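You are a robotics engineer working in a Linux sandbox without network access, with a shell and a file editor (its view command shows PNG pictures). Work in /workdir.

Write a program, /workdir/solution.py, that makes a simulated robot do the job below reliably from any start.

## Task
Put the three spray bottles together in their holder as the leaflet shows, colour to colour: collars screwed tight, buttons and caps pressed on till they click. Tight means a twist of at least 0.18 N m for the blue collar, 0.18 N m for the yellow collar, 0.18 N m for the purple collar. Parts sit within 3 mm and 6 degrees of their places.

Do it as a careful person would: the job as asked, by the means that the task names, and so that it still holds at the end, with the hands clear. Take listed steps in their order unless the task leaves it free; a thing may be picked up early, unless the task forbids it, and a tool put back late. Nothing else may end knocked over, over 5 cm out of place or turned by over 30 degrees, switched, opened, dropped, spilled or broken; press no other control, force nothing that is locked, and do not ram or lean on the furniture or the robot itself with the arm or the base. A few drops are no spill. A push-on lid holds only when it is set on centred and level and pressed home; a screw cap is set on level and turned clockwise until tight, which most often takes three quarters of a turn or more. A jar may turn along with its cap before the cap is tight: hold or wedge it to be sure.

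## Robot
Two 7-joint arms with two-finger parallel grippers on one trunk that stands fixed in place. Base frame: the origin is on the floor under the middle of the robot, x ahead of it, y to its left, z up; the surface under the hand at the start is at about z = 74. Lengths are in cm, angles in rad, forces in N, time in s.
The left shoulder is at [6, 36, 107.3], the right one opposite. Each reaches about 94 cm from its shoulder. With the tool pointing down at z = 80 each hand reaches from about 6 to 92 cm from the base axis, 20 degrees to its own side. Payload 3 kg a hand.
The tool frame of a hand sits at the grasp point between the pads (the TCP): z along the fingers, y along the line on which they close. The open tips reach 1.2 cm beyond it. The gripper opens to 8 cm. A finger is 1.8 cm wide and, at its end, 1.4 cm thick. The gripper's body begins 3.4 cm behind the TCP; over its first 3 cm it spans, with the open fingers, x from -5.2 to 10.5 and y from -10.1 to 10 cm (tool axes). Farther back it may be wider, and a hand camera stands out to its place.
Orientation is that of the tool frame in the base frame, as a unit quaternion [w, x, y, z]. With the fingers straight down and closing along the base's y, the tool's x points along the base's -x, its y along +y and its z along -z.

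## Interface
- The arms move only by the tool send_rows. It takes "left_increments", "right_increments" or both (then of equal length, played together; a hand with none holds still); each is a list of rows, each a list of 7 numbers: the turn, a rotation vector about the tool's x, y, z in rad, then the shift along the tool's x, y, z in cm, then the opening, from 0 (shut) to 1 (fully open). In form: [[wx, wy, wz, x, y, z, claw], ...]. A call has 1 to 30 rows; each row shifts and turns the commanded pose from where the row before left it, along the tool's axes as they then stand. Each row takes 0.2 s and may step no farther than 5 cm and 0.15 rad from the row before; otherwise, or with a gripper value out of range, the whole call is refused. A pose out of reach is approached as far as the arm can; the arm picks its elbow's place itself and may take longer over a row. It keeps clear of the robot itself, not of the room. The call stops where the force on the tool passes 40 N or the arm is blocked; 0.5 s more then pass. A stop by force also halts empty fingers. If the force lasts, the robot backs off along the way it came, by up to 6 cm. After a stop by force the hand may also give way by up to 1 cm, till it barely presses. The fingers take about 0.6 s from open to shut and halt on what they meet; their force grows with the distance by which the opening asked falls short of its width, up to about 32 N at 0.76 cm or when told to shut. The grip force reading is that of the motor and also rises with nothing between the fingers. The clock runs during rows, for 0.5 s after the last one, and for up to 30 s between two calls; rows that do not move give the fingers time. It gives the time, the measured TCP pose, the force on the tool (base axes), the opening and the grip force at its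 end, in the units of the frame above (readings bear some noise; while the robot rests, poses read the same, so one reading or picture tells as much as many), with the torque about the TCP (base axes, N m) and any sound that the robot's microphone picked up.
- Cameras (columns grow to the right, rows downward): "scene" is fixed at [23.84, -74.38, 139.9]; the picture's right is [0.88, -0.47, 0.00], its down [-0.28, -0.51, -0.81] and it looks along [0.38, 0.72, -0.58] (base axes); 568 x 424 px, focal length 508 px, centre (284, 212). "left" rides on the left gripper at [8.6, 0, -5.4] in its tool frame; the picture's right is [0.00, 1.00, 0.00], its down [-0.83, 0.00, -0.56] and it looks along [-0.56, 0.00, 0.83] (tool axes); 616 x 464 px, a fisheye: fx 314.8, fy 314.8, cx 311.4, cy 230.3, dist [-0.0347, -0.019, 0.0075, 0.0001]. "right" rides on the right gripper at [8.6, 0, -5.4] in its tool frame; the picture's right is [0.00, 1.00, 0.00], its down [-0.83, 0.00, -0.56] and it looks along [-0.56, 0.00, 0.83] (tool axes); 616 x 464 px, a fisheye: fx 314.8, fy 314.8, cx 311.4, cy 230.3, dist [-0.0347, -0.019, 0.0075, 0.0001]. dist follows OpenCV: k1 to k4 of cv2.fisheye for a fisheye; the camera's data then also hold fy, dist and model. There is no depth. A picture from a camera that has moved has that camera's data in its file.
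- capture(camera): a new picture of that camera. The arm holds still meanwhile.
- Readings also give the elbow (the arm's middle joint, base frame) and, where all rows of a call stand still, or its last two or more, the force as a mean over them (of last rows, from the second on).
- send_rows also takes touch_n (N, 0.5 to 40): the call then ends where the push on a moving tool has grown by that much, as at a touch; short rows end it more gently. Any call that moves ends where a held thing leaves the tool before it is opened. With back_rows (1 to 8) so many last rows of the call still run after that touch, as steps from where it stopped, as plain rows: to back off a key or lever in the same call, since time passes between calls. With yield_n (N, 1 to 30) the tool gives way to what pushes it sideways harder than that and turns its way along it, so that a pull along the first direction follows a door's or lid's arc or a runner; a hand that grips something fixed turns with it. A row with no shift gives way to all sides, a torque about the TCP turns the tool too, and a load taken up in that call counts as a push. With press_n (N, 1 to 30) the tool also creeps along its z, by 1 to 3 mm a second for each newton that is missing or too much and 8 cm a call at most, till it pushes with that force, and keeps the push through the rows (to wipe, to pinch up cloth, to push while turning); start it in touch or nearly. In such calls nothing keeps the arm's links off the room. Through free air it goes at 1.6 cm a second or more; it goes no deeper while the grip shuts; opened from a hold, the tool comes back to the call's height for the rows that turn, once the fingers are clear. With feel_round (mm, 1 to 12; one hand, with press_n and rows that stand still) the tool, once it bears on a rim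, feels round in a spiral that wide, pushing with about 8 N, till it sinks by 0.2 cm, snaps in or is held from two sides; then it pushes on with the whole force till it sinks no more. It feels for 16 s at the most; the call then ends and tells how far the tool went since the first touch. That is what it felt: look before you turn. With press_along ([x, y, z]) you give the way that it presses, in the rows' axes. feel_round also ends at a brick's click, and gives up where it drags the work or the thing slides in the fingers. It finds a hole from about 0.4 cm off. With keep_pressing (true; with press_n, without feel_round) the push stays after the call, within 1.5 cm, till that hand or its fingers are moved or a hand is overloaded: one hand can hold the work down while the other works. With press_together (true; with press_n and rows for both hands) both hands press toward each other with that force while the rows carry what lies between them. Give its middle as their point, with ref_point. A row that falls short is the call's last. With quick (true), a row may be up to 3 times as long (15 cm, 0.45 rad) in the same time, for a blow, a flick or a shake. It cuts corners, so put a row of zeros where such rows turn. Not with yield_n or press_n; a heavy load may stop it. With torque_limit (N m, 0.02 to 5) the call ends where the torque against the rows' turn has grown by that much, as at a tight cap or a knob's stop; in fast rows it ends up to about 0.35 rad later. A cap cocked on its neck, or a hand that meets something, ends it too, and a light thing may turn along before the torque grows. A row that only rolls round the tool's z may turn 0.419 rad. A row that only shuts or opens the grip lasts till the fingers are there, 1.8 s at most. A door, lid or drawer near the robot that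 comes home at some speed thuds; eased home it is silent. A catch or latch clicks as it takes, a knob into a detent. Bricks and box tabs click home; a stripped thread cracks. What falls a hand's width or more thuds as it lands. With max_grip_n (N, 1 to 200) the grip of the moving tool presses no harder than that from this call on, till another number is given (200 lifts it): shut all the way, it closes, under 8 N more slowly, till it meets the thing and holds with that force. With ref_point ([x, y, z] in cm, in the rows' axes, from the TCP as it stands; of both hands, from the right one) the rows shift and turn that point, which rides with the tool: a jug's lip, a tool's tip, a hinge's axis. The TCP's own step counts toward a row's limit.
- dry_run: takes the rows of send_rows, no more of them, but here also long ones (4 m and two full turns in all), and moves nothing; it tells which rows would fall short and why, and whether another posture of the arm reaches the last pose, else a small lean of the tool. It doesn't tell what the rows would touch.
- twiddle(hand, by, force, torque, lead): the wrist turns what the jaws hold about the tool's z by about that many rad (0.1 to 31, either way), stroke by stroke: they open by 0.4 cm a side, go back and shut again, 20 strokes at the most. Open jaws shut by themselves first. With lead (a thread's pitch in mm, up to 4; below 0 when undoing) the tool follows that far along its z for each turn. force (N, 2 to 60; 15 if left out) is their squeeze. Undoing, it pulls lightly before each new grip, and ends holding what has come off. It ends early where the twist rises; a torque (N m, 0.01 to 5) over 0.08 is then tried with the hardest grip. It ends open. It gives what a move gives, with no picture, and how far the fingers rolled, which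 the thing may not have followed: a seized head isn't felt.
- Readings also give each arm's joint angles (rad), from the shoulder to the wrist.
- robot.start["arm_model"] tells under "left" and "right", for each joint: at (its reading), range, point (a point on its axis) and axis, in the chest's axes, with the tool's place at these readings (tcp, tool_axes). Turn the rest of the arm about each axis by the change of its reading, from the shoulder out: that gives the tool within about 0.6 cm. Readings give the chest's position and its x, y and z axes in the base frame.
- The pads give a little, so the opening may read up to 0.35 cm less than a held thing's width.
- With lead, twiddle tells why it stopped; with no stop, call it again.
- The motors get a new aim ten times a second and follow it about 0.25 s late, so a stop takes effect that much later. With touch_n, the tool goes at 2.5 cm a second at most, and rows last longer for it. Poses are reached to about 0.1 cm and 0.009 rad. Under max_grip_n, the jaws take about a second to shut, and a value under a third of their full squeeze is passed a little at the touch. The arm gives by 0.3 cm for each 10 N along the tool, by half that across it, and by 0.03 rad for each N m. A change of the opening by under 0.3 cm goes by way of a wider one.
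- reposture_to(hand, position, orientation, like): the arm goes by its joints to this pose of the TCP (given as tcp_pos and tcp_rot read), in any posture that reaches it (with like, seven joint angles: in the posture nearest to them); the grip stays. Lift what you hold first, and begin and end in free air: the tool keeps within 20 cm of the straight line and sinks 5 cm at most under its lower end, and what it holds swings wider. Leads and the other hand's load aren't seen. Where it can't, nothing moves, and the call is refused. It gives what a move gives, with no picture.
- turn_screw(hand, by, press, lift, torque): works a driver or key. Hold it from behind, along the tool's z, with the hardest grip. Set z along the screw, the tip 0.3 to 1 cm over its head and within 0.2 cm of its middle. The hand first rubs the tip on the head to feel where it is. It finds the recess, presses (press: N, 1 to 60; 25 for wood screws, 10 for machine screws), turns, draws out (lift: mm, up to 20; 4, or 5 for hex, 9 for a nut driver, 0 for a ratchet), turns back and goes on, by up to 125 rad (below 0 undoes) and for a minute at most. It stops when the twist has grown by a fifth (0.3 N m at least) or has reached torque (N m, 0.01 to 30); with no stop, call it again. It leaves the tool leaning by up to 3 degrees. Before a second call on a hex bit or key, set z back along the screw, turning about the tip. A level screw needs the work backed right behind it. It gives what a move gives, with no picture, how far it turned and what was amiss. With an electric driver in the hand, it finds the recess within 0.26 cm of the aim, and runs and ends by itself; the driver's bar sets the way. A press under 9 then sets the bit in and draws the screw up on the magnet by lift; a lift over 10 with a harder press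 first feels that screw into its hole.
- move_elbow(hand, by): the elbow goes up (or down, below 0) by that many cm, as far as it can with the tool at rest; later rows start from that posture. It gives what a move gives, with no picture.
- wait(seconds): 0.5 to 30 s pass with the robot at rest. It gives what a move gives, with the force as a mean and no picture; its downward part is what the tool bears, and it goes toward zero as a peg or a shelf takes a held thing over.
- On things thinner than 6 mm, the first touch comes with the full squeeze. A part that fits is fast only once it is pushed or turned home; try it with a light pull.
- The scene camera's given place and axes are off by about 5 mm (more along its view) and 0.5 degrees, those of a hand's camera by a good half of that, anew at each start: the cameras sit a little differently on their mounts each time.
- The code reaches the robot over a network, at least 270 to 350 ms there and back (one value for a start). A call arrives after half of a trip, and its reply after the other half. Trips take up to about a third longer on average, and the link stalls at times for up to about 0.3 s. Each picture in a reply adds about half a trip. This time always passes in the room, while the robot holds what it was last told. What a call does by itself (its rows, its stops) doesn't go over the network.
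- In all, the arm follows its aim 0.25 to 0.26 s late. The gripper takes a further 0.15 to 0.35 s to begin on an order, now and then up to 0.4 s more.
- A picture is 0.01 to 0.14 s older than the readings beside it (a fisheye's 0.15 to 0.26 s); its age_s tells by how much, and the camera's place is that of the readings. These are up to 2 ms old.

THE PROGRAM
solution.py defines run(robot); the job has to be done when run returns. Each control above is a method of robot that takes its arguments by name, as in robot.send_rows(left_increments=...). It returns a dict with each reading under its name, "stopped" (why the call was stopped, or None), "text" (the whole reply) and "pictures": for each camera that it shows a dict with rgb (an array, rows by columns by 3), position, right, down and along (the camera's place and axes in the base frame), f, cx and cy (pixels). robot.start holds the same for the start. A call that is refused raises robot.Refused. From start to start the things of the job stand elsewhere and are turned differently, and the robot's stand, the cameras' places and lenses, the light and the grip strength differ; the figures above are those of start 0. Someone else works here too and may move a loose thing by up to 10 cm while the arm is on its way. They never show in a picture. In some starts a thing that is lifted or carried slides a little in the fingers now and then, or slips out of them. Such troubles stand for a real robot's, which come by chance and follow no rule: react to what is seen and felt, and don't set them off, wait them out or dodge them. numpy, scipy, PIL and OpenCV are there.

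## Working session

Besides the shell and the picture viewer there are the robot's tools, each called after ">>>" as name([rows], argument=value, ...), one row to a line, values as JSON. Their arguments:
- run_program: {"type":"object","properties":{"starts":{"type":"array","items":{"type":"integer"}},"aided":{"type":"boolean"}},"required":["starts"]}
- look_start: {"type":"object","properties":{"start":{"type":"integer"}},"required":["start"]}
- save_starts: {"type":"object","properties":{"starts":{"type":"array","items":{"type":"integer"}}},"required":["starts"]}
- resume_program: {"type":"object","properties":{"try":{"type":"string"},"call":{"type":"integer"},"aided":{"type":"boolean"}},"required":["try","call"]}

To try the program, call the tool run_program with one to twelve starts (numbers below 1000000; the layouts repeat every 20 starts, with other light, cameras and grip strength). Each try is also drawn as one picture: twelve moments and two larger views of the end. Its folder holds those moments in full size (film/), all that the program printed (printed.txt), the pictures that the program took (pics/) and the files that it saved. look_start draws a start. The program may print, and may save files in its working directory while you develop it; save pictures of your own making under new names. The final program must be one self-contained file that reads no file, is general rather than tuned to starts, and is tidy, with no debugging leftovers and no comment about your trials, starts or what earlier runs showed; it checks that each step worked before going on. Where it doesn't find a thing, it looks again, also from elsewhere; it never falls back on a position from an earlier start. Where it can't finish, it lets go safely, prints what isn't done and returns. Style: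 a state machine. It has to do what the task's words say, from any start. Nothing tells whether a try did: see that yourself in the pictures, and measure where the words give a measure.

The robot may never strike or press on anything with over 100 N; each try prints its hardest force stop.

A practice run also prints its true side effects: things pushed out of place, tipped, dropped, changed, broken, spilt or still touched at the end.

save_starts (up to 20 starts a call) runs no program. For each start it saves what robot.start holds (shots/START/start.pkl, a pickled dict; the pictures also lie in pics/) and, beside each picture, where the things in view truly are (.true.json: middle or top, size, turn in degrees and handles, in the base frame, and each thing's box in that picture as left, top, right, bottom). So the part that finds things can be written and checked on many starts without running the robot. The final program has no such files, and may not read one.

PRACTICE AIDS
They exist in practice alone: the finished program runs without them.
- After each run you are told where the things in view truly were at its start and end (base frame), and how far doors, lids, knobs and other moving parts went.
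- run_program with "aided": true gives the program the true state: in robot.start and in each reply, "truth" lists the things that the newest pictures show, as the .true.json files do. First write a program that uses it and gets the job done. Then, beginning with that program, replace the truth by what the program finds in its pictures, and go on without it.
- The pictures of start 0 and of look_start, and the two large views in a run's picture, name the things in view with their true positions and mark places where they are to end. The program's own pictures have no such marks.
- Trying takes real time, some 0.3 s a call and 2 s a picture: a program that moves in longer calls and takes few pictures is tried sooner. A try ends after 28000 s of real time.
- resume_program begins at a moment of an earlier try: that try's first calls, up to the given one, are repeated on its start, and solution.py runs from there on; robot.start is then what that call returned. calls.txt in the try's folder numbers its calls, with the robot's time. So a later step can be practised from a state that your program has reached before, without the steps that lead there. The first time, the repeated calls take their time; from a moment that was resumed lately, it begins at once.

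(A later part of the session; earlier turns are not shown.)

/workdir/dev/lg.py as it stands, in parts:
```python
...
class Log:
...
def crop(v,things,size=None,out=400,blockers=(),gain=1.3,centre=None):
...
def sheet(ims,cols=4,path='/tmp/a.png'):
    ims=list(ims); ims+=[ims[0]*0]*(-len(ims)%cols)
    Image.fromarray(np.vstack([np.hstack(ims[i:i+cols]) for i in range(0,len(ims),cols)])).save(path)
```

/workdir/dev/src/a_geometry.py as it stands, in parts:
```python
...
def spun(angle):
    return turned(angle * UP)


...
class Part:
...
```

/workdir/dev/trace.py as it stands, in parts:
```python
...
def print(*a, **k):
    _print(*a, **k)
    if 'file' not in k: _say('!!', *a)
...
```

```bash
cd /workdir; cat dev/src/d_job.py; cat dev/trace.py dev/exp.py dev/lg.py
```

```text
# ---------------------------------------------------------------- what is known of the table

class Scene:
    def __init__(self):
        self.holder = self.stand = self.leaflet = None
        self.loose = []                                     # parts on the table or in the stand
        self.stacks = {colour: [] for colour in COLOURS}    # parts in the pockets, lowest first
        self.doubt = np.zeros(WORKSPACE.shape[:2])          # cells that may hold something else

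    def fixtures(self):
        return [thing for thing in (self.holder, self.stand, self.leaflet) if thing]

    def things(self, without=()):
        everything = self.fixtures() + self.loose + sum(self.stacks.values(), [])
        return [thing for thing in everything if thing not in without]

    def note_doubts(self, bare):
        """Marks what is neither bare table nor a known thing; on the table it weighs more."""
        doubt = ~bare
        for box in boxes_of(self.things()):
            doubt &= box.gap(WORKSPACE + (TABLE + 0.3) * UP) > 1.5
        patches, _ = ndimage.label(bare)
        table = patches == np.bincount(patches[bare]).argmax()
        hull = cv2.convexHull(np.argwhere(table)[:, ::-1].astype(np.int32))
        inside = cv2.fillConvexPoly(np.zeros(bare.shape, np.uint8), hull, 1)
        self.doubt = ndimage.binary_opening(doubt, np.ones((3, 3))) * (0.15 + 0.85 * inside)

    def crowding(self, skin, pose, boxes):
        """How tight a pose is for the hand; infinite if it would touch something."""
        room = clearance(skin, pose, boxes, 1.6)
        body = HAND_SKIN @ pose.rot.T + pose.pos
        room = min(room, body[:, 2].min() - TABLE)
        if room < 0.3:
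            return math.inf
        low = body[body[:, 2] < TABLE + 11]
        cells = np.rint((low[:, :2] - WORKSPACE[0, 0, :2]) / CELL).astype(int)
        doubt = self.doubt[tuple(cells.clip(0, np.array(self.doubt.shape) - 1).T)].sum()
        return 2.0 * (1.6 - room) ** 2 + min(3.0, doubt / 80)

    def seat_of(self, kind, colour):
        """A part as it will stand when it is home."""
        stack = self.stacks[colour]
        pos = self.holder.pocket(colour) + SHAPES[kind].seat * UP
        if stack:
            pos[:2] = stack[0].pos[:2]
        return Part(kind, "white" if kind in ("pump", "button") else colour, pos, self.holder.rot)


@dataclass(eq=False)
class Plan:
    arm: Arm
    grasp: Pose
    cost: float


def carried(part, pos, rot):
    """A part given in a frame, seen from outside that frame."""
    return replace(part, pos=pos + rot @ part.pos, rot=rot @ part.rot)


def within(part, pos, rot):
    """A part as seen from a frame."""
    return replace(part, pos=rot.T @ (part.pos - pos), rot=rot.T @ part.rot)


# ---------------------------------------------------------------- the state machine

class State(Enum):
    SURVEY = auto()
    CALIBRATE = auto()
    MAP = auto()
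    CHOOSE = auto()
    SEARCH = auto()
    APPROACH = auto()
    GRASP = auto()
    CARRY = auto()
    SEAT = auto()
    RELEASE = auto()
    SCREW = auto()
    RECOVER = auto()
    FINISH = auto()
    DONE = auto()


ORDER = ("bottle", "pump", "collar", "button", "cap")
SURVEY_POSES = ((44, 42, 0.35), (46, 14, 0.35), (58, 14, 0.0), (58, 38, 0.1))
PITCHES = (0.0, 0.2, -0.2, 0.35, -0.35, 0.5, 0.65)
HOVER = 7.0
FOUND = 0.6
THREAD_LEAD, THREAD_LENGTH = 0.3, 0.6
TIGHT = 0.18


class Job:
    def __init__(self, robot):
        self.robot = robot
        self.arms = [Arm(robot, "right"), Arm(robot, "left")]
        self.arm = None                 # the arm that is away from its home pose
        self.scene = Scene()
        self.views = []
        self.steps = [(kind, colour) for kind in ORDER for colour in COLOURS]
        self.undone = []
        self.setbacks = 0
        self.part = self.plan = self.held = None
        self.tried = []                 # grasps that were blocked

    def run(self):
        state = State.SURVEY
        while state is not State.DONE:
            try:
                state = getattr(self, state.name.lower())()
            except Setback as setback:
                print(f"{state.name.lower()}: {setback}")
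                state = State.RECOVER

    # ---- moving about

    def use(self, arm):
        """Only one arm at a time works over the table."""
        if self.arm not in (None, arm):
            self.travel(self.arm.home, FULL_OPENING)
        self.arm = arm

    def travel(self, goal, opening=None):
        """Goes up, across at the lowest safe height, and down to the goal."""
        arm, start = self.arm, self.arm.pose
        skin = hand_skin(max(arm.width, opening or 0))[::5]
        if self.held:
            skin = np.vstack([skin] + [box.skin(1.0) for box in self.held.boxes()])
        boxes = boxes_of(self.scene.things())
        radius = min(np.linalg.norm((pose.pos - arm.shoulder)[:2]) for pose in (start, goal))
        for z in [*np.arange(max(start.pos[2], goal.pos[2]), 110, 2.0), 110]:
            across = [start.towards(goal, k).at_height(z) for k in np.linspace(0, 1, 9)]
            for pose in across:
                outward = (pose.pos - arm.shoulder) * [1, 1, 0]
                pose.pos += unit(outward) * max(0.0, min(radius, 40) - np.linalg.norm(outward))
            if all(clearance(skin, pose, boxes, 2.0) >= 2.0 for pose in across):
                break
        stopped = z > start.pos[2] + 0.2 and arm.follow(across[:1])
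        if not stopped:
            if z > 92 and not self.held:
                arm.straighten()
            arm.opening = arm.opening if opening is None else opening
            far = max(np.linalg.norm(goal.pos - start.pos) / 4, abs(goal.yaw - start.yaw) / 0.13) > 8
            stopped = arm.follow((across[2::2] if far else across[-1:]) + [goal])
        self.check_grip()
        if stopped:
            raise Setback("the arm was stopped on its way")
        if np.linalg.norm(arm.pose.pos - goal.pos) > 1.5:
            raise Setback("the arm fell short")

    def check_grip(self):
        if self.held and self.arm.width < 0.4:
            self.held = None
            raise Setback(f"the {self.part} has left the fingers")

    def look_at(self, arm, point, twist, distance):
        """A picture of a point with the wrist at a given twist; None if no pose allows it."""
        boxes, skin = boxes_of(self.scene.things()), hand_skin(FULL_OPENING)[::5]
        for extra, pitch in itertools.product((0, 4, 9), (0.3, 0.1, 0.5, -0.15)):
            rot = Pose(point, arm.yaw_for(point, twist), pitch).rot
            eye = point - (distance + extra) * rot @ arm.camera.seat_rot[:, 2]
            pose = Pose(eye - rot @ arm.camera.seat_pos, arm.yaw_for(point, twist), pitch)
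            if arm.strain(pose) < 1.5 and clearance(skin, pose, boxes, 2.5) >= 2.5:
                self.use(arm)
                self.travel(pose, FULL_OPENING)
                return arm.look()
        return None

    def arms_by_distance(self, point):
        return sorted(self.arms, key=lambda arm: abs(np.linalg.norm((point - arm.shoulder)[:2]) - 52))

    def sweep(self, yaw):
        """Pictures of the whole table from both hands."""
        views = []
        for arm in sorted(self.arms, key=lambda arm: arm is not self.arm):
            self.use(arm)
            for x, y, pitch in SURVEY_POSES:
                self.travel(Pose(np.array([x, y * arm.side, 104.0]), yaw * arm.side, pitch), FULL_OPENING)
                views.append(arm.look())
        return views

    # ---- getting to know the table

    def survey(self):
        for arm in self.arms:
            self.arm = arm
            self.travel(arm.home, FULL_OPENING)
        scene = self.scene
        for yaw in (0.0, -0.6):
            self.views += self.sweep(yaw)
            for arm in self.arms:
                arm.camera.learn_table([view for view in self.views if view.camera is arm.camera])
            scene.holder, scene.stand = find_holder(self.views), find_stand(self.views, Stand.SLOTS)
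            scene.leaflet = find_leaflet(self.views, bare_table(self.views))
            if len(scene.fixtures()) == 3:
                break
        if scene.holder is None:
            print("the holder was not found")
            return State.FINISH
        return State.CALIBRATE

    def calibrate(self):
        scene = self.scene
        for arm in sorted(self.arms, key=lambda arm: arm is not self.arm):
            for twists in ((1.2, -0.2, -1.5, -2.7), (-2.0, -0.8, 0.6)):
                views = [self.look_at(arm, scene.holder.pos, twist, 25.0) for twist in twists]
                self.views += [view for view in views if view]
                own = [view for view in self.views if view.camera is arm.camera]
                holder, support = calibrate(arm.camera, own, scene.holder)
                if support > 0.8:
                    scene.holder = holder
                    break
        return State.MAP

    def map(self):
        self.add_parts(self.views, self.missing())
        for point in self.hiding_places():
            if not self.missing():
                break
            self.views += self.look_round(point)
            self.add_parts(self.views, self.missing())
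        self.scene.note_doubts(bare_table(self.views))
        return State.CHOOSE

    def missing(self):
        """Kind and colour of each part that is still needed and whose place isn't known."""
        needed = [(kind, self.scene.seat_of(kind, colour).colour) for kind, colour in self.steps]
        for part in self.scene.loose:
            if (part.kind, part.colour) in needed:
                needed.remove((part.kind, part.colour))
        return needed

    def add_parts(self, views, wanted, cells=WORKSPACE):
        scene = self.scene
        for kind, colour in dict.fromkeys(wanted):
            if kind != "pump":
                found = find_parts(views, kind, colour, scene.things(), cells)
            elif scene.stand:
                guesses = [Part(kind, colour, scene.stand.pos + scene.stand.rot @ [0, y, 0]) for y in Stand.SLOTS]
                found = [sight_part(views, guess, 1.0, scene.fixtures()) for guess in guesses]
            else:
                found = []
            new = [part for part, score in found if score > FOUND
                   and all(np.linalg.norm(part.pos - other.pos) > 1.4 for other in scene.loose)]
            scene.loose += new[:wanted.count((kind, colour))]

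    def hiding_places(self):
        """Points on the table from which to look again: round the tall things, then all over."""
        scene = self.scene
        places = [thing.pos + thing.rot @ [6, 0, 0] for thing in (scene.stand, scene.holder) if thing]
        places += [np.array([x, y, 0.0]) for x, y in ((35, -40), (35, 0), (35, 40), (70, 40), (70, 5), (70, -35))]
        return [np.r_[place[:2], TABLE] for place in places]

    def look_round(self, point, twists=(-2.8, -1.4)):
        views = []
        for twist in twists:
            looks = (self.look_at(arm, point, twist, 28.0) for arm in self.arms_by_distance(point))
            views += itertools.islice(filter(None, looks), 1)
        return views

    def search(self):
        """Looks for the step's part, first round its last known place, then everywhere."""
        scene, wanted = self.scene, self.wanted()
        places = self.hiding_places()
        if self.part:
            places.insert(0, np.r_[self.part.pos[:2], TABLE])
        views = []
        for point in places:
            for twist in (-0.2, -2.6):
                views += self.look_round(point, [twist])
                if views:
                    self.add_parts(views, [wanted] * self.missing().count(wanted))
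                if any((part.kind, part.colour) == wanted for part in scene.loose):
                    return State.CHOOSE
        return self.give_up("the part was not found")

    # ---- choosing what to do

    def wanted(self):
        seat = self.scene.seat_of(*self.steps[0])
        return seat.kind, seat.colour

    def advance(self):
        self.steps.pop(0)
        self.part, self.setbacks, self.tried = None, 0, []
        return State.CHOOSE

    def give_up(self, reason):
        """Leaves this step, and what would go on top of it, undone."""
        kind, colour = self.steps[0]
        self.undone.append(f"{kind} of the {colour} bottle: {reason}")
        self.undone += [f"{k} of the {c} bottle" for k, c in self.steps[1:] if c == colour]
        self.steps[1:] = [step for step in self.steps[1:] if step[1] != colour]
        return self.advance()

    def choose(self):
        if not self.steps:
            return State.FINISH
        parts = [part for part in self.scene.loose if (part.kind, part.colour) == self.wanted()]
        if not parts:
            return State.SEARCH
        seat = self.scene.seat_of(*self.steps[0])
        plans = [(self.best_plan(part, seat), part) for part in parts]
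        self.plan, self.part = min(plans, key=lambda item: item[0].cost)
        if math.isinf(self.plan.cost):
            return self.give_up("there is no room to grasp it")
        return State.APPROACH

    def poses_for(self, arm, part, pitch):
        """The poses, at one pitch, in which an arm may hold an upright part."""
        pos = part.at(part.shape.grip + tip_depth(pitch) - tip_depth(0.0))
        step = math.pi / 2 if part.kind == "bottle" else math.pi / 16
        first = arm.bearing(pos) + wrapped(heading(part.rot) - arm.bearing(pos), step)
        return [Pose(pos, first + turn, pitch) for turn in spread(1.5 * math.pi, step)]

    def best_pose(self, arm, poses, part, lift, bound=math.inf, extra=lambda pose: 0.0):
        """The pose with the least strain and crowding, and its cost."""
        things = self.scene.things(without=[part])
        boxes, skin = boxes_of(things), hand_skin(part.shape.width + FINGER_ROOM)
        near = [thing for thing in things if np.linalg.norm(thing.pos - part.pos) < 25]
        ranked = [(max(arm.strain(pose), arm.strain(pose.raised(lift))) + extra(pose), pose) for pose in poses]
        best = poses[0], math.inf
        for cost, pose in sorted(ranked, key=lambda item: item[0]):
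            if cost >= min(bound, best[1]):
                break
            eye, top = pose.pos + pose.rot @ arm.camera.seat_pos, part.at(max(0.3, part.shape.top - 2))[None]
            cost += 0.7 * sum(any(thing.covers(eye + rise * UP, top)[0] for thing in near) for rise in (0, HOVER))
            cost += self.scene.crowding(skin, pose, boxes)
            if cost < best[1]:
                best = pose, cost
        return best

    def best_plan(self, part, seat):
        """The arm and grasp that suit both picking the part up and putting it home."""
        best = Plan(None, None, math.inf)
        for pitch, arm in itertools.product(PITCHES, self.arms):
            def blocked(pose):
                return sum(5.0 for plan in self.tried if plan.arm is arm and abs(plan.grasp.yaw - pose.yaw) < 0.5
                           and abs(plan.grasp.pitch - pose.pitch) < 0.25)
            cost = 2.5 * abs(pitch) + 0.3 * (arm is not self.arm)
            grasp, picking = self.best_pose(arm, self.poses_for(arm, part, pitch), part, 14, best.cost - cost, blocked)
            cost += picking
            cost += self.best_pose(arm, self.poses_for(arm, seat, pitch), seat, 10, best.cost - cost)[1]
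            if cost < best.cost:
                best = Plan(arm, grasp, cost)
        return best

    # ---- picking up

    def resight(self, reach):
        """Updates the part's place from a new picture; tells how far off it was (None: gone)."""
        scene, old = self.scene, self.part
        part, score = sight_part([self.arm.look()], old, reach, scene.things(without=[old]))
        if score < FOUND:
            return None
        offset, turn = part.pos - old.pos, wrapped(heading(part.rot) - heading(old.rot), math.pi / 2)
        grasp = self.plan.grasp
        self.plan.grasp = Pose(grasp.pos + offset, grasp.yaw + turn, grasp.pitch)
        old.pos, old.rot = part.pos, spun(turn) @ old.rot
        return np.linalg.norm(offset) + 3 * abs(turn)

    def forget_part(self):
        print(f"the {self.part} is not where it was seen")
        self.scene.loose.remove(self.part)
        self.setbacks += 1
        return State.SEARCH if self.setbacks < 8 else self.give_up("it could not be picked up")

    def approach(self):
        self.use(self.plan.arm)
        self.travel(self.plan.grasp.raised(HOVER), self.part.shape.width + FINGER_ROOM)
        off = self.resight(1.5)
        if off is None:
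            return self.forget_part()
        return State.GRASP if off < 0.8 else State.CHOOSE

    def grasp(self):
        arm, part, plan = self.arm, self.part, self.plan
        stopped = arm.follow([plan.grasp.raised(HOVER - 1), plan.grasp.raised(0.25)], stride=1.0, touch_n=4)
        if stopped and arm.pose.pos[2] > plan.grasp.pos[2] + 0.6:
            self.tried.append(plan)
            raise Setback("the hand met something on its way down")
        off = self.resight(0.6)
        if off is None or off > 0.6:
            arm.shift(HOVER * UP, stride=3.0)
            return self.forget_part() if off is None else State.CHOOSE
        arm.follow([plan.grasp], touch_n=4)
        arm.set_opening(0.0, max_grip_n=200)
        if abs(arm.width - part.shape.width) > 0.35:
            raise Setback(f"the fingers did not close on the {part}")
        view = arm.look()
        level = Pose(arm.pose.pos, arm.pose.yaw, 0.0).rot
        part = within(part, view.tool_pos, view.tool_rot)
        part.pos[1] = 0.0
        (part,), _ = fit([view], [carried(part, view.tool_pos, view.tool_rot)], (0.2, 0.1, 0, 0, 0, 0.03),
                         self.scene.things(without=[self.part]), level)
        self.scene.loose.remove(self.part)
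        self.held = within(part, view.tool_pos, view.tool_rot)
        return State.CARRY

    # ---- putting home

    def holding_pose(self, seat, yaw):
        """The tool pose at which the held part stands upright on the seat."""
        axis = self.held.rot[:, 2]
        pose = Pose(seat.pos, yaw, math.atan2(axis[0], -axis[2]))
        return replace(pose, pos=seat.pos - pose.rot @ self.held.pos)

    def carry(self):
        arm, seat = self.arm, self.scene.seat_of(*self.steps[0])
        yaws = [pose.yaw for pose in self.poses_for(arm, seat, 0.0)]
        goal, cost = self.best_pose(arm, [self.holding_pose(seat, yaw) for yaw in yaws], seat, 10,
                                    extra=lambda pose: 0.03 * abs(pose.yaw - arm.pose.yaw))
        if math.isinf(cost):
            raise Setback(f"there is no room to put the {self.part} home")
        self.travel(goal.raised(seat.shape.entry + 1.5))
        return State.SEAT

    def sight_held(self, view):
        """Where the held part is in the picture; it may have slid or tipped in the fingers."""
        expected = carried(self.held, view.tool_pos, view.tool_rot)
        blockers = self.scene.things()
        (part,), support = fit([view], [expected], (0.03, 0.03, 0.02, 0.004, 0.004, 0.01), blockers, view.tool_rot)
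        return part, support

    def sight_target(self, view, held):
        """Updates the place of the pocket, or of what stands in it, from the picture."""
        scene, (kind, colour) = self.scene, self.steps[0]
        target = scene.stacks[colour] or [scene.holder]
        blockers = scene.things(without=target) + [held]
        found, support = locate([view], target, 0.35, blockers)
        found, support = fit([view], found, (0.2, 0.2, 0, 0, 0, 0.01), blockers)
        seat = scene.seat_of(kind, colour)
        if support > 0.45:
            seat.pos += found[0].pos - target[0].pos
            seat.rot = found[0].rot if kind == "bottle" else seat.rot
        return seat, support

    def align(self, height, tolerance, looks):
        """Brings the held part over its seat, at a height above it, by what the camera shows."""
        arm = self.arm
        for look in range(looks):
            view = arm.look()
            held, _ = self.sight_held(view)
            seat, _ = self.sight_target(view, held)
            error = seat.pos + height * UP - held.pos
            turn = wrapped(heading(seat.rot) - heading(held.rot), math.pi / 2) if held.kind == "bottle" else 0.0
            if np.linalg.norm(error[:2]) + 2 * abs(turn) < tolerance and abs(error[2]) < 0.3:
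                return seat, held.pos[2] - seat.pos[2]
            pose = self.holding_pose(seat, arm.pose.yaw + turn)
            goal = replace(pose, pos=arm.pose.pos + error)
            arm.follow([goal.at_height(arm.pose.pos[2]), goal] if error[2] < -1 else [goal], stride=1.0, touch_n=4)
            self.check_grip()
        return seat, height + arm.pose.pos[2] - goal.pos[2]

    def seat(self):
        arm, (kind, colour) = self.arm, self.steps[0]
        shape = SHAPES[kind]
        rest = THREAD_LENGTH if kind == "collar" else 0.0
        force = 12 if kind in ("button", "cap") else 4
        for attempt in range(5):
            seat, height = self.align(shape.snug + 0.4, 0.05, 5)
            home = arm.pose.pos[2] - height + rest
            arm.shift((home - 0.4 - arm.pose.pos[2]) * UP, stride=0.5, touch_n=force)
            self.check_grip()
            if arm.pose.pos[2] < home + 0.2:
                self.scene.stacks[colour].append(replace(seat, pos=seat.pos + rest * UP))
                return State.RELEASE
            arm.shift(0.5 * UP)
        raise Setback(f"the {self.part} does not go home")

    def release(self):
        arm, (kind, colour) = self.arm, self.steps[0]
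        arm.set_opening(SHAPES[kind].width + FINGER_ROOM)
        self.held = None
        arm.shift(4.0 * UP, stride=2.0)
        self.inspect(colour)
        return State.SCREW if kind == "collar" else self.advance()

    def inspect(self, colour):
        """Measures how the top part of a stack sits: its height above home, tilt and support."""
        scene, view = self.scene, self.arm.look()
        stack = scene.stacks[colour]
        blockers = scene.things(without=stack)
        found, _ = locate([view], stack, 0.35, blockers)
        found, _ = fit([view], found, (0.2, 0.2, 0, 0, 0, 0.04), blockers)
        (top,), support = fit([view], found[-1:], (0.02, 0.02, 0.3, 0.03, 0.03, 0), blockers + found[:-1])
        stack[:] = found
        return top.pos[2] - scene.seat_of(top.kind, colour).pos[2], top.tilt, support

    def screw(self):
        return self.advance()

    # ---- when things go wrong, and the end

    def recover(self):
        return State.FINISH

    def finish(self):
        if self.arm:
            self.travel(self.arm.home, FULL_OPENING)
        self.undone += [f"{kind} of the {colour} bottle" for kind, colour in self.steps]
        print("not done: " + "; ".join(self.undone) if self.undone else "all three bottles are put together")
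        return State.DONE


def run(robot):
    Job(robot).run()


# ---- development tracing
import pickle as _pickle, time as _time, traceback as _tb, copy as _copy
np.set_printoptions(precision=2, suppress=True, linewidth=220)
_LOG, _JOB, _CALLS = [], [], [0]
_out = open('trace.txt', 'w')
def _say(*a):
    print(*a, file=_out, flush=True)
def _state(job):
    d = {k: v for k, v in job.__dict__.items() if k not in ('robot', 'arms', 'arm', 'views', 'plan', 'tried')}
    d['scene'] = dict(job.scene.__dict__, doubt=None)
    def plain(x):
        if isinstance(x, (Part, Holder, Stand, Leaflet)): return (type(x).__name__, _copy.deepcopy(x.__dict__))
        if isinstance(x, dict): return {k: plain(v) for k, v in x.items()}
        if isinstance(x, list): return [plain(v) for v in x]
        return x if isinstance(x, (int, float, str, tuple, np.ndarray, type(None))) else None
    return plain(d)
def _look(self):
    r = self.robot.capture(camera=self.name); pic = r['pictures'][self.name]; _CALLS[0] += 1
    v = View(pic, self.camera, self.width); v.n = len(_LOG)
    p = dict(pic); p['rgb'] = cv2.imencode('.jpg', np.asarray(pic['rgb']), [cv2.IMWRITE_JPEG_QUALITY, 98, cv2.IMWRITE_JPEG_SAMPLING_FACTOR, cv2.IMWRITE_JPEG_SAMPLING_FACTOR_444])[1]
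    _LOG.append(dict(cam=self.name, pic=p, p=self.pose.pos, R=self.rot, w=self.width, truth=r.get('truth'), call=_CALLS[0], tag=_JOB[1],
                     corr=self.camera.correction.copy(), seat=(self.camera.seat_pos, self.camera.seat_rot), tint=self.camera.table_tint, job=_state(_JOB[0])))
    _say(f'   look #{v.n} call {_CALLS[0]}')
    return v
Arm.look = _look
_send = Arm.send
def _send2(self, steps, turn=0.0, **o):
    r = _send(self, steps, turn, **o); _CALLS[0] += 1
    ex = [l[:110] for l in self.reply['text'].split('\n') if not l.startswith(('time_s', 'left_', 'right_', 'chest', 'left joints', 'right joints', 'stops so far'))]
    ex = ['TOUCH' if 'changed by as much' in l else l for l in ex]
    _say(f"   {self.name[0]}{_CALLS[0]} t={self.reply['time_s']} n={len(steps)} p={self.pose.pos} y={self.pose.yaw:.2f} pt={self.pose.pitch:.2f} w={self.width} f={self.force.round(1)} mz={self.twist_felt} q35={self.joints[2]:.1f},{self.joints[4]:.1f}", o or '', *ex)
    return r
Arm.send = _send2
def _wrap(name, show):
    f = getattr(Job, name)
    def g(self, *a, **k):
        r = f(self, *a, **k); _say('  ', name, show(self, a, r)); return r
    setattr(Job, name, g)
def _wrap_state(name):
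    f = getattr(Job, name)
    def g(self):
        _JOB[:] = [self, name]; _say(name.upper(), self.steps[:1], f'cpu {_time.process_time():.0f}'); return f(self)
    setattr(Job, name, g)
for _s in State:
    if _s is not State.DONE: _wrap_state(_s.name.lower())
_wrap('resight', lambda s, a, r: f'{r} {s.part.pos} {heading(s.part.rot):.2f}')
_wrap('sight_held', lambda s, a, r: f'{r[0].pos} tilt {r[0].tilt:.3f} sup {r[1]:.2f} inhand {within(r[0], a[0].tool_pos, a[0].tool_rot).pos} ref {s.held.pos}')
_wrap('sight_target', lambda s, a, r: f'{r[0].pos} sup {r[1]:.2f} err {(r[0].pos - a[1].pos)}')
_wrap('inspect', lambda s, a, r: f'{np.array(r)} stack {s.scene.stacks[a[0]][0].pos} {heading(s.scene.stacks[a[0]][0].rot):.3f}')
_wrap('best_plan', lambda s, a, r: f'{a[0]} {a[0].pos} cost {r.cost:.2f} ' + (f'{r.arm.name} yaw {r.grasp.yaw:.2f} pitch {r.grasp.pitch}' if r.arm else ''))
_calib = calibrate
def calibrate(c, v, h):
    r = _calib(c, v, h); _say('   calib', len(v), c.correction[:3], c.correction[3:] * 1000, r[0].pos, f'{heading(r[0].rot):.4f} {r[1]:.2f}'); return r
_find = find_parts
def find_parts(views, kind, colour, *a):
    r = _find(views, kind, colour, *a); _say('   find', colour, kind, *[f'{p.pos[:2]} {s:.2f}' for p, s in r[:5]]); return r
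_sight = sight_part
def sight_part(views, guess, reach, blockers):
    r = _sight(views, guess, reach, blockers)
    if _JOB[1] not in ('map', 'search') or guess.kind == 'pump': _say(f'   sight {guess} {r[0].pos} score {r[1]:.2f}')
    return r
_print = print
def print(*a, **k):
    _print(*a, **k)
    if 'file' not in k: _say('!!', *a)
def run(robot):
    try:
        Job(robot).run()
    except Exception:
        _say(_tb.format_exc()); raise
    finally:
        _pickle.dump(_LOG, open('log.pkl', 'wb'))
_screw0 = Job.screw
def _stop(self): return State.FINISH
Job.screw = _stop
import sys,pickle,glob; sys.path.insert(0,'/workdir/dev')
import sol
from sol import *
from PIL import Image
np.set_printoptions(precision=2,suppress=True,linewidth=200)
def unplain(x):
    if isinstance(x,tuple) and len(x)==2 and x[0] in('Part','Holder','Stand','Leaflet'): return getattr(sol,x[0])(**x[1])
    if isinstance(x,dict): return {k:unplain(v) for k,v in x.items()}
    if isinstance(x,list): return [unplain(v) for v in x]
    return x
class Log:
    def __init__(s,run):
        s.L=pickle.load(open(glob.glob(f'/workdir/runs/{run}*/log.pkl')[0],'rb')); s.cams={}
        for l in s.L:
            c=s.cams.setdefault(l['cam'],Camera.__new__(Camera)); c.seat_pos,c.seat_rot=l['seat']; c.correction=l['corr']; c.table_tint=l['tint']
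    def __len__(s): return len(s.L)
    def __getitem__(s,i):
        l=s.L[i]; p=dict(l['pic']); p['rgb']=cv2.imdecode(p['rgb'],1); v=View(p,s.cams[l['cam']],l['w'])
        v.job=unplain(l['job']); v.scene=Scene(); v.scene.__dict__.update({k:x for k,x in v.job['scene'].items() if x is not None}); v.truth=l['truth']; v.tag=l['tag']; v.n=i; v.l=l
        return v
def crop(v,things,size=None,out=400,blockers=(),gain=1.3,centre=None):
    uv=v.project(v.edges_of(things,blockers)[:,:3]) if things else np.zeros((0,2))
    if centre is not None: c=v.project(np.array(centre,float))
    elif len(uv): c=(uv.min(0)+uv.max(0))/2
    else: c=v.middle
    size=size or (np.ptp(uv,axis=0).max()/2+15 if len(uv) else 300); s=out/(2*size)
    M=np.array([[s,0,-(c[0]-size)*s],[0,s,-(c[1]-size)*s]])
    im=cv2.warpAffine(np.clip(v.rgb*gain,0,255).astype(np.uint8),M,(out,out),flags=cv2.INTER_CUBIC)
    for p in uv: cv2.circle(im,tuple((M@np.r_[p,1]*16).astype(int).tolist()),18,(255,0,0),-1,cv2.LINE_AA,4)
    im=im[::-1,::-1].copy(); cv2.putText(im,f'{getattr(v,"n","")} {getattr(v,"tag","")}',(3,12),0,.45,(255,255,0)); return im
def sheet(ims,cols=4,path='/tmp/a.png'):
    ims=list(ims); ims+=[ims[0]*0]*(-len(ims)%cols)
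    Image.fromarray(np.vstack([np.hstack(ims[i:i+cols]) for i in range(0,len(ims),cols)])).save(path)
```

View /workdir/start0/pics/000_scene.png

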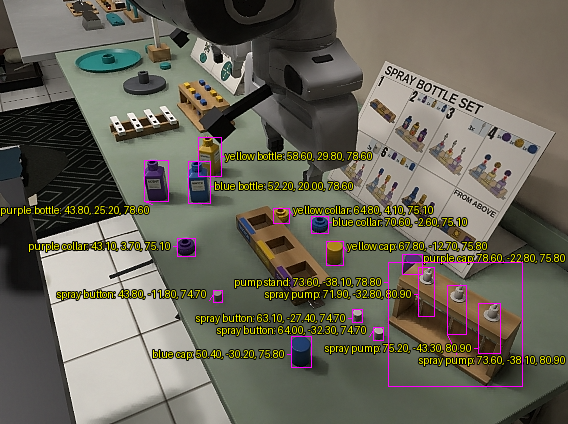

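```bash
cd /workdir; ls runs/012_start3 runs/014_start3; cat runs/012_start3/trace.txt | cut -c1-220 | tail -60; cat dev/base2.py
```

```text
runs/012_start3:
calls.txt
film
film.png
log.pkl
pics
printed.txt
solution.py
trace.txt

runs/014_start3:
calls.txt
film
film.png
pics
printed.txt
solution.py
   sight_target [43.81 -3.47 74.8 ] sup 0.89 err [-0.05 -0.03 -2.84]
   r98 t=201.6 n=1 p=[43.73 -3.59 83.84] y=1.58 pt=-0.01 w=4.13 f=[-0.1  0.8 -1.7] mz=0.01 q35=0.4,-0.3 {'touch_n': 4}
   look #39 call 99
   sight_held [43.8  -3.5  77.62] tilt 0.009 sup 0.72 inhand [-0.01  0.01  6.22] ref [-0.02 -0.    6.23]
   sight_target [43.79 -3.46 74.8 ] sup 0.87 err [-0.02  0.03 -2.82]
   r100 t=203.8 n=7 p=[43.73 -3.47 83.07] y=1.58 pt=-0.01 w=4.13 f=[0.5 1.7 0.9] mz=0.01 q35=0.4,-0.3 {'touch_n': 4} TOUCH
   r101 t=204.9 n=1 p=[43.68 -3.62 83.48] y=1.58 pt=-0.01 w=4.13 f=[0.2 0.7 0.6] mz=-0.01 q35=0.4,-0.3 
   look #40 call 102
   sight_held [43.66 -3.5  77.25] tilt 0.004 sup 0.90 inhand [-0.04  0.03  6.23] ref [-0.02 -0.    6.23]
   sight_target [43.79 -3.45 74.8 ] sup 0.89 err [ 0.12  0.06 -2.45]
   r103 t=206.5 n=1 p=[43.8  -3.51 83.86] y=1.59 pt=-0.00 w=4.13 f=[ 1.3 -0.2 -1.6] mz=0.0 q35=0.4,-0.3 {'touch_n': 4}
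   look #41 call 104
   sight_held [43.86 -3.44 77.62] tilt 0.012 sup 0.91 inhand [-0.04  0.03  6.23] ref [-0.02 -0.    6.23]
   sight_target [43.82 -3.47 74.8 ] sup 0.91 err [-0.05 -0.03 -2.82]
   r105 t=208.2 n=1 p=[43.79 -3.52 83.85] y=1.59 pt=-0.00 w=4.13 f=[ 0.  -0.4 -0.2] mz=0.0 q35=0.4,-0.3 {'touch_n': 4}
   look #42 call 106
   sight_held [43.86 -3.44 77.62] tilt 0.012 sup 0.88 inhand [-0.04  0.03  6.23] ref [-0.02 -0.    6.23]
   sight_target [43.8  -3.47 74.8 ] sup 0.79 err [-0.06 -0.03 -2.82]
   r107 t=209.8 n=1 p=[43.69 -3.58 83.86] y=1.59 pt=-0.01 w=4.13 f=[1.  0.8 0.7] mz=0.01 q35=0.4,-0.3 {'touch_n': 4}
   look #43 call 108
   sight_held [43.67 -3.49 77.62] tilt 0.004 sup 0.90 inhand [-0.04  0.03  6.23] ref [-0.02 -0.    6.23]
   sight_target [43.78 -3.48 74.8 ] sup 0.89 err [ 0.11  0.02 -2.82]
   r109 t=211.4 n=1 p=[43.81 -3.51 83.73] y=1.59 pt=-0.00 w=4.13 f=[-0.3 -0.2 -0.5] mz=0.0 q35=0.4,-0.3 {'touch_n': 4}
   look #44 call 110
   sight_held [43.8  -3.46 77.5 ] tilt 0.008 sup 0.90 inhand [-0.04  0.03  6.23] ref [-0.02 -0.    6.23]
   sight_target [43.8  -3.46 74.8 ] sup 0.81 err [ 0.  -0.  -2.7]
   r111 t=213.8 n=7 p=[43.82 -3.41 83.04] y=1.59 pt=-0.01 w=4.13 f=[0.7 2.1 0. ] mz=-0.03 q35=0.4,-0.3 {'touch_n': 4} TOUCH
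   r112 t=214.8 n=1 p=[43.81 -3.46 83.46] y=1.59 pt=-0.00 w=4.13 f=[-0.2 -0.3 -1. ] mz=-0.03 q35=0.4,-0.3 
   look #45 call 113
   sight_held [43.78 -3.37 77.25] tilt 0.006 sup 0.88 inhand [-0.04  0.03  6.23] ref [-0.02 -0.    6.23]
   sight_target [43.78 -3.45 74.8 ] sup 0.81 err [-0.   -0.07 -2.45]
   r114 t=216.5 n=1 p=[43.87 -3.54 83.82] y=1.58 pt=-0.01 w=4.13 f=[ 0.4 -0.6 -1.2] mz=-0.02 q35=0.4,-0.3 {'touch_n': 4}
   look #46 call 115
   sight_held [43.95 -3.45 77.59] tilt 0.013 sup 0.91 inhand [-0.04  0.03  6.23] ref [-0.02 -0.    6.23]
   sight_target [43.81 -3.45 74.8 ] sup 0.94 err [-0.14 -0.   -2.79]
   r116 t=218.1 n=1 p=[43.72 -3.49 83.83] y=1.59 pt=0.00 w=4.13 f=[ 0.7  0.7 -0.7] mz=0.03 q35=0.4,-0.3 {'touch_n': 4}
   look #47 call 117
   sight_held [43.77 -3.45 77.59] tilt 0.014 sup 0.86 inhand [-0.04  0.03  6.23] ref [-0.02 -0.    6.23]
   sight_target [43.78 -3.46 74.8 ] sup 0.91 err [ 0.01 -0.01 -2.79]
   r118 t=220.2 n=7 p=[43.74 -3.52 83.24] y=1.59 pt=0.00 w=4.13 f=[0.1 0.7 0.2] mz=-0.01 q35=0.4,-0.3 {'touch_n': 4} TOUCH
   r119 t=221.3 n=1 p=[43.67 -3.66 83.62] y=1.59 pt=0.00 w=4.13 f=[ 0.4 -0.3  0.3] mz=0.0 q35=0.4,-0.3 
   look #48 call 120
   sight_held [43.75 -3.6  77.48] tilt 0.014 sup 0.84 inhand [-0.04  0.03  6.23] ref [-0.02 -0.    6.23]
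   sight_target [43.81 -3.47 74.8 ] sup 0.83 err [ 0.06  0.14 -2.68]
   r121 t=222.9 n=1 p=[43.78 -3.46 83.8 ] y=1.59 pt=-0.01 w=4.13 f=[1.2 0.  0.1] mz=0.0 q35=0.4,-0.3 {'touch_n': 4}
   look #49 call 122
   sight_held [43.79 -3.34 77.57] tilt 0.006 sup 0.79 inhand [-0.04  0.02  6.23] ref [-0.02 -0.    6.23]
   sight_target [43.79 -3.43 74.8 ] sup 0.85 err [ 0.   -0.09 -2.77]
   r123 t=224.6 n=1 p=[43.75 -3.55 83.85] y=1.58 pt=-0.01 w=4.13 f=[0.2 0.4 0.4] mz=-0.01 q35=0.4,-0.3 {'touch_n': 4}
   look #50 call 124
   sight_held [43.79 -3.47 77.59] tilt 0.014 sup 0.88 inhand [-0.04  0.03  6.23] ref [-0.02 -0.    6.23]
   sight_target [43.79 -3.47 74.8 ] sup 0.91 err [ 0.    0.   -2.79]
   r125 t=226.8 n=7 p=[43.76 -3.49 83.14] y=1.58 pt=-0.01 w=4.13 f=[-0.2  0.6  0.3] mz=0.0 q35=0.4,-0.3 {'touch_n': 4} TOUCH
   r126 t=227.8 n=1 p=[43.72 -3.54 83.57] y=1.58 pt=-0.01 w=4.13 f=[ 0.4 -0.3 -1.4] mz=-0.03 q35=0.4,-0.3 
!! seat: the blue bottle does not go home
RECOVER [('bottle', 'blue')] cpu 28
FINISH [('bottle', 'blue')] cpu 28
   r127 t=229.9 n=6 p=[ 43.74  -3.3  106.03] y=1.58 pt=-0.01 w=4.13 f=[-0.2  0.6  0.3] mz=0.02 q35=0.5,0.1 
   r128 t=234.1 n=17 p=[ 42.2  -48.27 106.05] y=-0.00 pt=0.00 w=7.96 f=[-0.8  0.4 -0.1] mz=0.04 q35=0.1,0.0  heard: thud
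!! not done: bottle of the blue bottle; bottle of the yellow bottle; bottle of the purple bottle; pump of the blue bottle; pump of the yellow bottle; pump of the purple bottle; collar of the blue bottle; collar of the ye
import math, pickle, json
import numpy as np, cv2
from scipy.spatial.transform import Rotation as Rot
np.set_printoptions(precision=3, suppress=True, linewidth=200)
def quat_R(q):
    return Rot.from_quat([q[1], q[2], q[3], q[0]]).as_matrix()
R_DOWN = np.diag([-1.0, 1.0, -1.0])
def down(yaw=0.0, pitch=0.0):
    return Rot.from_euler('z', yaw).as_matrix() @ R_DOWN @ Rot.from_euler('y', pitch).as_matrix()
LOG=[]
def savelog():
    pickle.dump(LOG,open('log.pkl','wb'))
class Arm:
    def __init__(s, robot, name):
        s.robot, s.name = robot, name; s.side=1 if name=='left' else -1
        s.take(robot.start); s.grip = min(1.0,s.w/8)
    def take(s, r):
        s.r = r
        s.p = np.array(r[s.name+'_tcp_pos'], float); s.R = quat_R(r[s.name+'_tcp_rot'])
        s.f = np.array(r[s.name+'_force']); s.m = np.array(r[s.name+'_moment']); s.w = r[s.name+'_grip_width']; s.q=np.array(r[s.name+'_joint angles'])
        az=math.atan2(s.p[1]-36*s.side,s.p[0]-6); g=az+s.side*s.q[6]
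        y=math.atan2(-s.R[0,1],s.R[1,1]); s.yaw=g+(y-g+np.pi)%(2*np.pi)-np.pi; s.pitch=math.atan2(s.R[2,0],-s.R[2,2])
    def rows(s, rows, **kw):
        r = s.robot.send_rows(**{s.name+'_increments': [[float(v) for v in r] for r in rows]}, **kw)
        s.take(r); return r
    def plan(s,p,yaw,pitch,step):
        p = s.p if p is None else np.array(p, float); yaw=s.yaw if yaw is None else yaw; pitch=s.pitch if pitch is None else pitch
        n = max(1, int(math.ceil(max(np.linalg.norm(p-s.p)/step, math.hypot(yaw-s.yaw,pitch-s.pitch)/0.13))))
        rows=[];Rc=s.R
        for i in range(1,n+1):
            Rn=down(s.yaw+(yaw-s.yaw)*i/n,s.pitch+(pitch-s.pitch)*i/n)
            rows.append(list(Rot.from_matrix(Rc.T@Rn).as_rotvec())+list(Rc.T@(p-s.p)/n)+[s.grip]); Rc=Rn
        return rows
    def move(s, p=None, yaw=None, pitch=None, grip=None, step=4.0, still=0, **kw):
        if grip is not None: s.grip = grip
        rows=s.plan(p,yaw,pitch,step)+[[0]*6+[s.grip]]*still
        for i in range(0, len(rows), 30):
            r = s.rows(rows[i:i+30], **kw)
            if r['stopped']: break
        return r
    def shift(s,d,n=1,still=0,**kw):
        return s.rows([[0,0,0]+list(s.R.T@np.array(d)/n)+[s.grip]]*n+[[0]*6+[s.grip]]*still,**kw)
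    def shot(s, tag, cam=None):
        cam = cam or s.name
        r = s.robot.capture(camera=cam); pic = r['pictures'][cam]
        LOG.append(dict(tag=tag, cam=cam, pic=pic, p=s.p.copy(), R=s.R.copy(), r={k:v for k,v in s.r.items() if k!='pictures'}, truth=r.get('truth')))
        return pic
def extra(A):
    return [l[:160] for l in A.r['text'].split('\n') if not l.startswith(('time_s','left_','right_','chest','left joints','right joints'))]
def say(A,tag):
    print(tag,f"t={A.r['time_s']} p={A.p} y={A.yaw:.3f} pt={A.pitch:.3f} f={A.f} m={A.m} w={A.w}",extra(A))
def find(r,name):
    return [(t['centre'],t['yaw'],t['tilt'],t['foot_top_z']) for t in r['truth'] if t['name']==name]
```

```bash
cd /workdir; cat > /tmp/t1.py <<'E'
import sys; sys.path.insert(0,'/workdir/dev')
from lg import *
L=Log('012')
print(len(L))
for i in range(14,34):
    v=L[i]; t=[x for x in (v.truth or []) if x['name']=='blue bottle']
    print(i,v.tag,v.l['cam'],v.tool_pos,t[0] if t else None)
E
python3 /tmp/t1.py | cut -c1-330
```

```text
51
14 calibrate left [ 44.3  -11.61  93.44] {'name': 'blue bottle', 'centre': [51.7, -7.2, 78.6], 'size': [4.2, 4.2, 9.2], 'yaw': 50.0, 'tilt': 0, 'foot_top_z': [74.0, 83.2]}
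15 calibrate left [ 44.51 -12.38  93.43] {'name': 'blue bottle', 'centre': [51.7, -7.2, 78.6], 'size': [4.2, 4.2, 9.2], 'yaw': 50.0, 'tilt': 0, 'foot_top_z': [74.0, 83.2]}
16 approach left [51.74 -7.13 87.2 ] {'name': 'blue bottle', 'centre': [51.7, -7.2, 78.6], 'size': [4.2, 4.2, 9.2], 'yaw': 50.0, 'tilt': 0, 'foot_top_z': [74.0, 83.2]}
17 grasp left [51.6  -7.2  80.27] {'name': 'blue bottle', 'centre': [51.7, -7.2, 78.6], 'size': [4.2, 4.2, 9.2], 'yaw': 50.0, 'tilt': 0, 'foot_top_z': [74.0, 83.2]}
18 search right [50.1  -8.26 92.81] {'name': 'blue bottle', 'centre': [51.7, -7.2, 78.6], 'size': [4.2, 4.2, 9.2], 'yaw': 50.0, 'tilt': 0, 'foot_top_z': [74.0, 83.2]}
19 search right [53.37 -6.94 93.14] {'name': 'blue bottle', 'centre': [51.7, -7.2, 78.6], 'size': [4.2, 4.2, 9.2], 'yaw': 50.0, 'tilt': 0, 'foot_top_z': [74.0, 83.2]}
20 approach right [51.82 -7.08 87.18] {'name': 'blue bottle', 'centre': [51.7, -7.2, 78.6], 'size': [4.2, 4.2, 9.2], 'yaw': 50.0, 'tilt': 0, 'foot_top_z': [74.0, 83.2]}
21 grasp right [51.73 -7.21 80.41] {'name': 'blue bottle', 'centre': [51.7, -7.2, 78.6], 'size': [4.2, 4.2, 9.2], 'yaw': 50.0, 'tilt': 0, 'foot_top_z': [74.0, 83.2]}
22 search right [50.6  -8.22 93.13] {'name': 'blue bottle', 'centre': [51.7, -7.2, 78.6], 'size': [4.2, 4.2, 9.2], 'yaw': 50.0, 'tilt': 0, 'foot_top_z': [74.0, 83.2]}
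23 search right [53.38 -7.01 93.06] {'name': 'blue bottle', 'centre': [51.7, -7.2, 78.6], 'size': [4.2, 4.2, 9.2], 'yaw': 50.0, 'tilt': 0, 'foot_top_z': [74.0, 83.2]}
24 approach right [51.69 -7.09 87.23] {'name': 'blue bottle', 'centre': [51.7, -7.2, 78.6], 'size': [4.2, 4.2, 9.2], 'yaw': 50.0, 'tilt': 0, 'foot_top_z': [74.0, 83.2]}
25 grasp right [51.82 -7.03 80.21] {'name': 'blue bottle', 'centre': [51.7, -7.2, 78.6], 'size': [4.2, 4.2, 9.2], 'yaw': 50.0, 'tilt': 0, 'foot_top_z': [74.0, 83.2]}
26 search right [50.52 -8.21 92.94] {'name': 'blue bottle', 'centre': [51.7, -7.2, 78.6], 'size': [4.2, 4.2, 9.2], 'yaw': 50.0, 'tilt': 0, 'foot_top_z': [74.0, 83.2]}
27 search right [53.37 -6.94 92.95] {'name': 'blue bottle', 'centre': [51.7, -7.2, 78.6], 'size': [4.2, 4.2, 9.2], 'yaw': 50.0, 'tilt': 0, 'foot_top_z': [74.0, 83.2]}
28 approach right [51.65 -7.33 87.15] {'name': 'blue bottle', 'centre': [51.7, -7.2, 78.6], 'size': [4.2, 4.2, 9.2], 'yaw': 50.0, 'tilt': 0, 'foot_top_z': [74.0, 83.2]}
29 grasp right [51.93 -7.07 80.53] {'name': 'blue bottle', 'centre': [51.7, -7.2, 78.6], 'size': [4.2, 4.2, 9.2], 'yaw': 50.0, 'tilt': 0, 'foot_top_z': [74.0, 83.2]}
30 grasp right [51.86 -7.06 80.23] {'name': 'blue bottle', 'centre': [51.7, -7.2, 78.6], 'size': [4.2, 4.2, 9.2], 'yaw': 50.0, 'tilt': 0, 'foot_top_z': [74.0, 83.2]}
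31 seat right [43.68 -3.59 84.83] {'name': 'blue bottle', 'centre': [43.6, -3.8, 83.2], 'size': [4.2, 4.2, 9.2], 'yaw': 89.0, 'tilt': 0, 'foot_top_z': [78.6, 87.8]}
32 seat right [43.9  -3.43 83.87] {'name': 'blue bottle', 'centre': [43.9, -3.6, 82.3], 'size': [4.2, 4.2, 9.2], 'yaw': 90.0, 'tilt': 1, 'foot_top_z': [77.6, 86.9]}
33 seat right [43.75 -3.53 83.82] {'name': 'blue bottle', 'centre': [43.7, -3.7, 82.2], 'size': [4.2, 4.2, 9.2], 'yaw': 89.0, 'tilt': 0, 'foot_top_z': [77.6, 86.8]}
```

```bash
cd /workdir; cat > /tmp/t1.py <<'E'
import sys; sys.path.insert(0,'/workdir/dev')
from lg import *
L=Log('012')
b=Part('bottle','blue',np.array([51.7,-7.19,74]),spun(math.radians(50)))
sheet([crop(L[i],[b],out=600) for i in (17,25,24,20)],2)
E
python3 /tmp/t1.py
```

```text
(no output)
```

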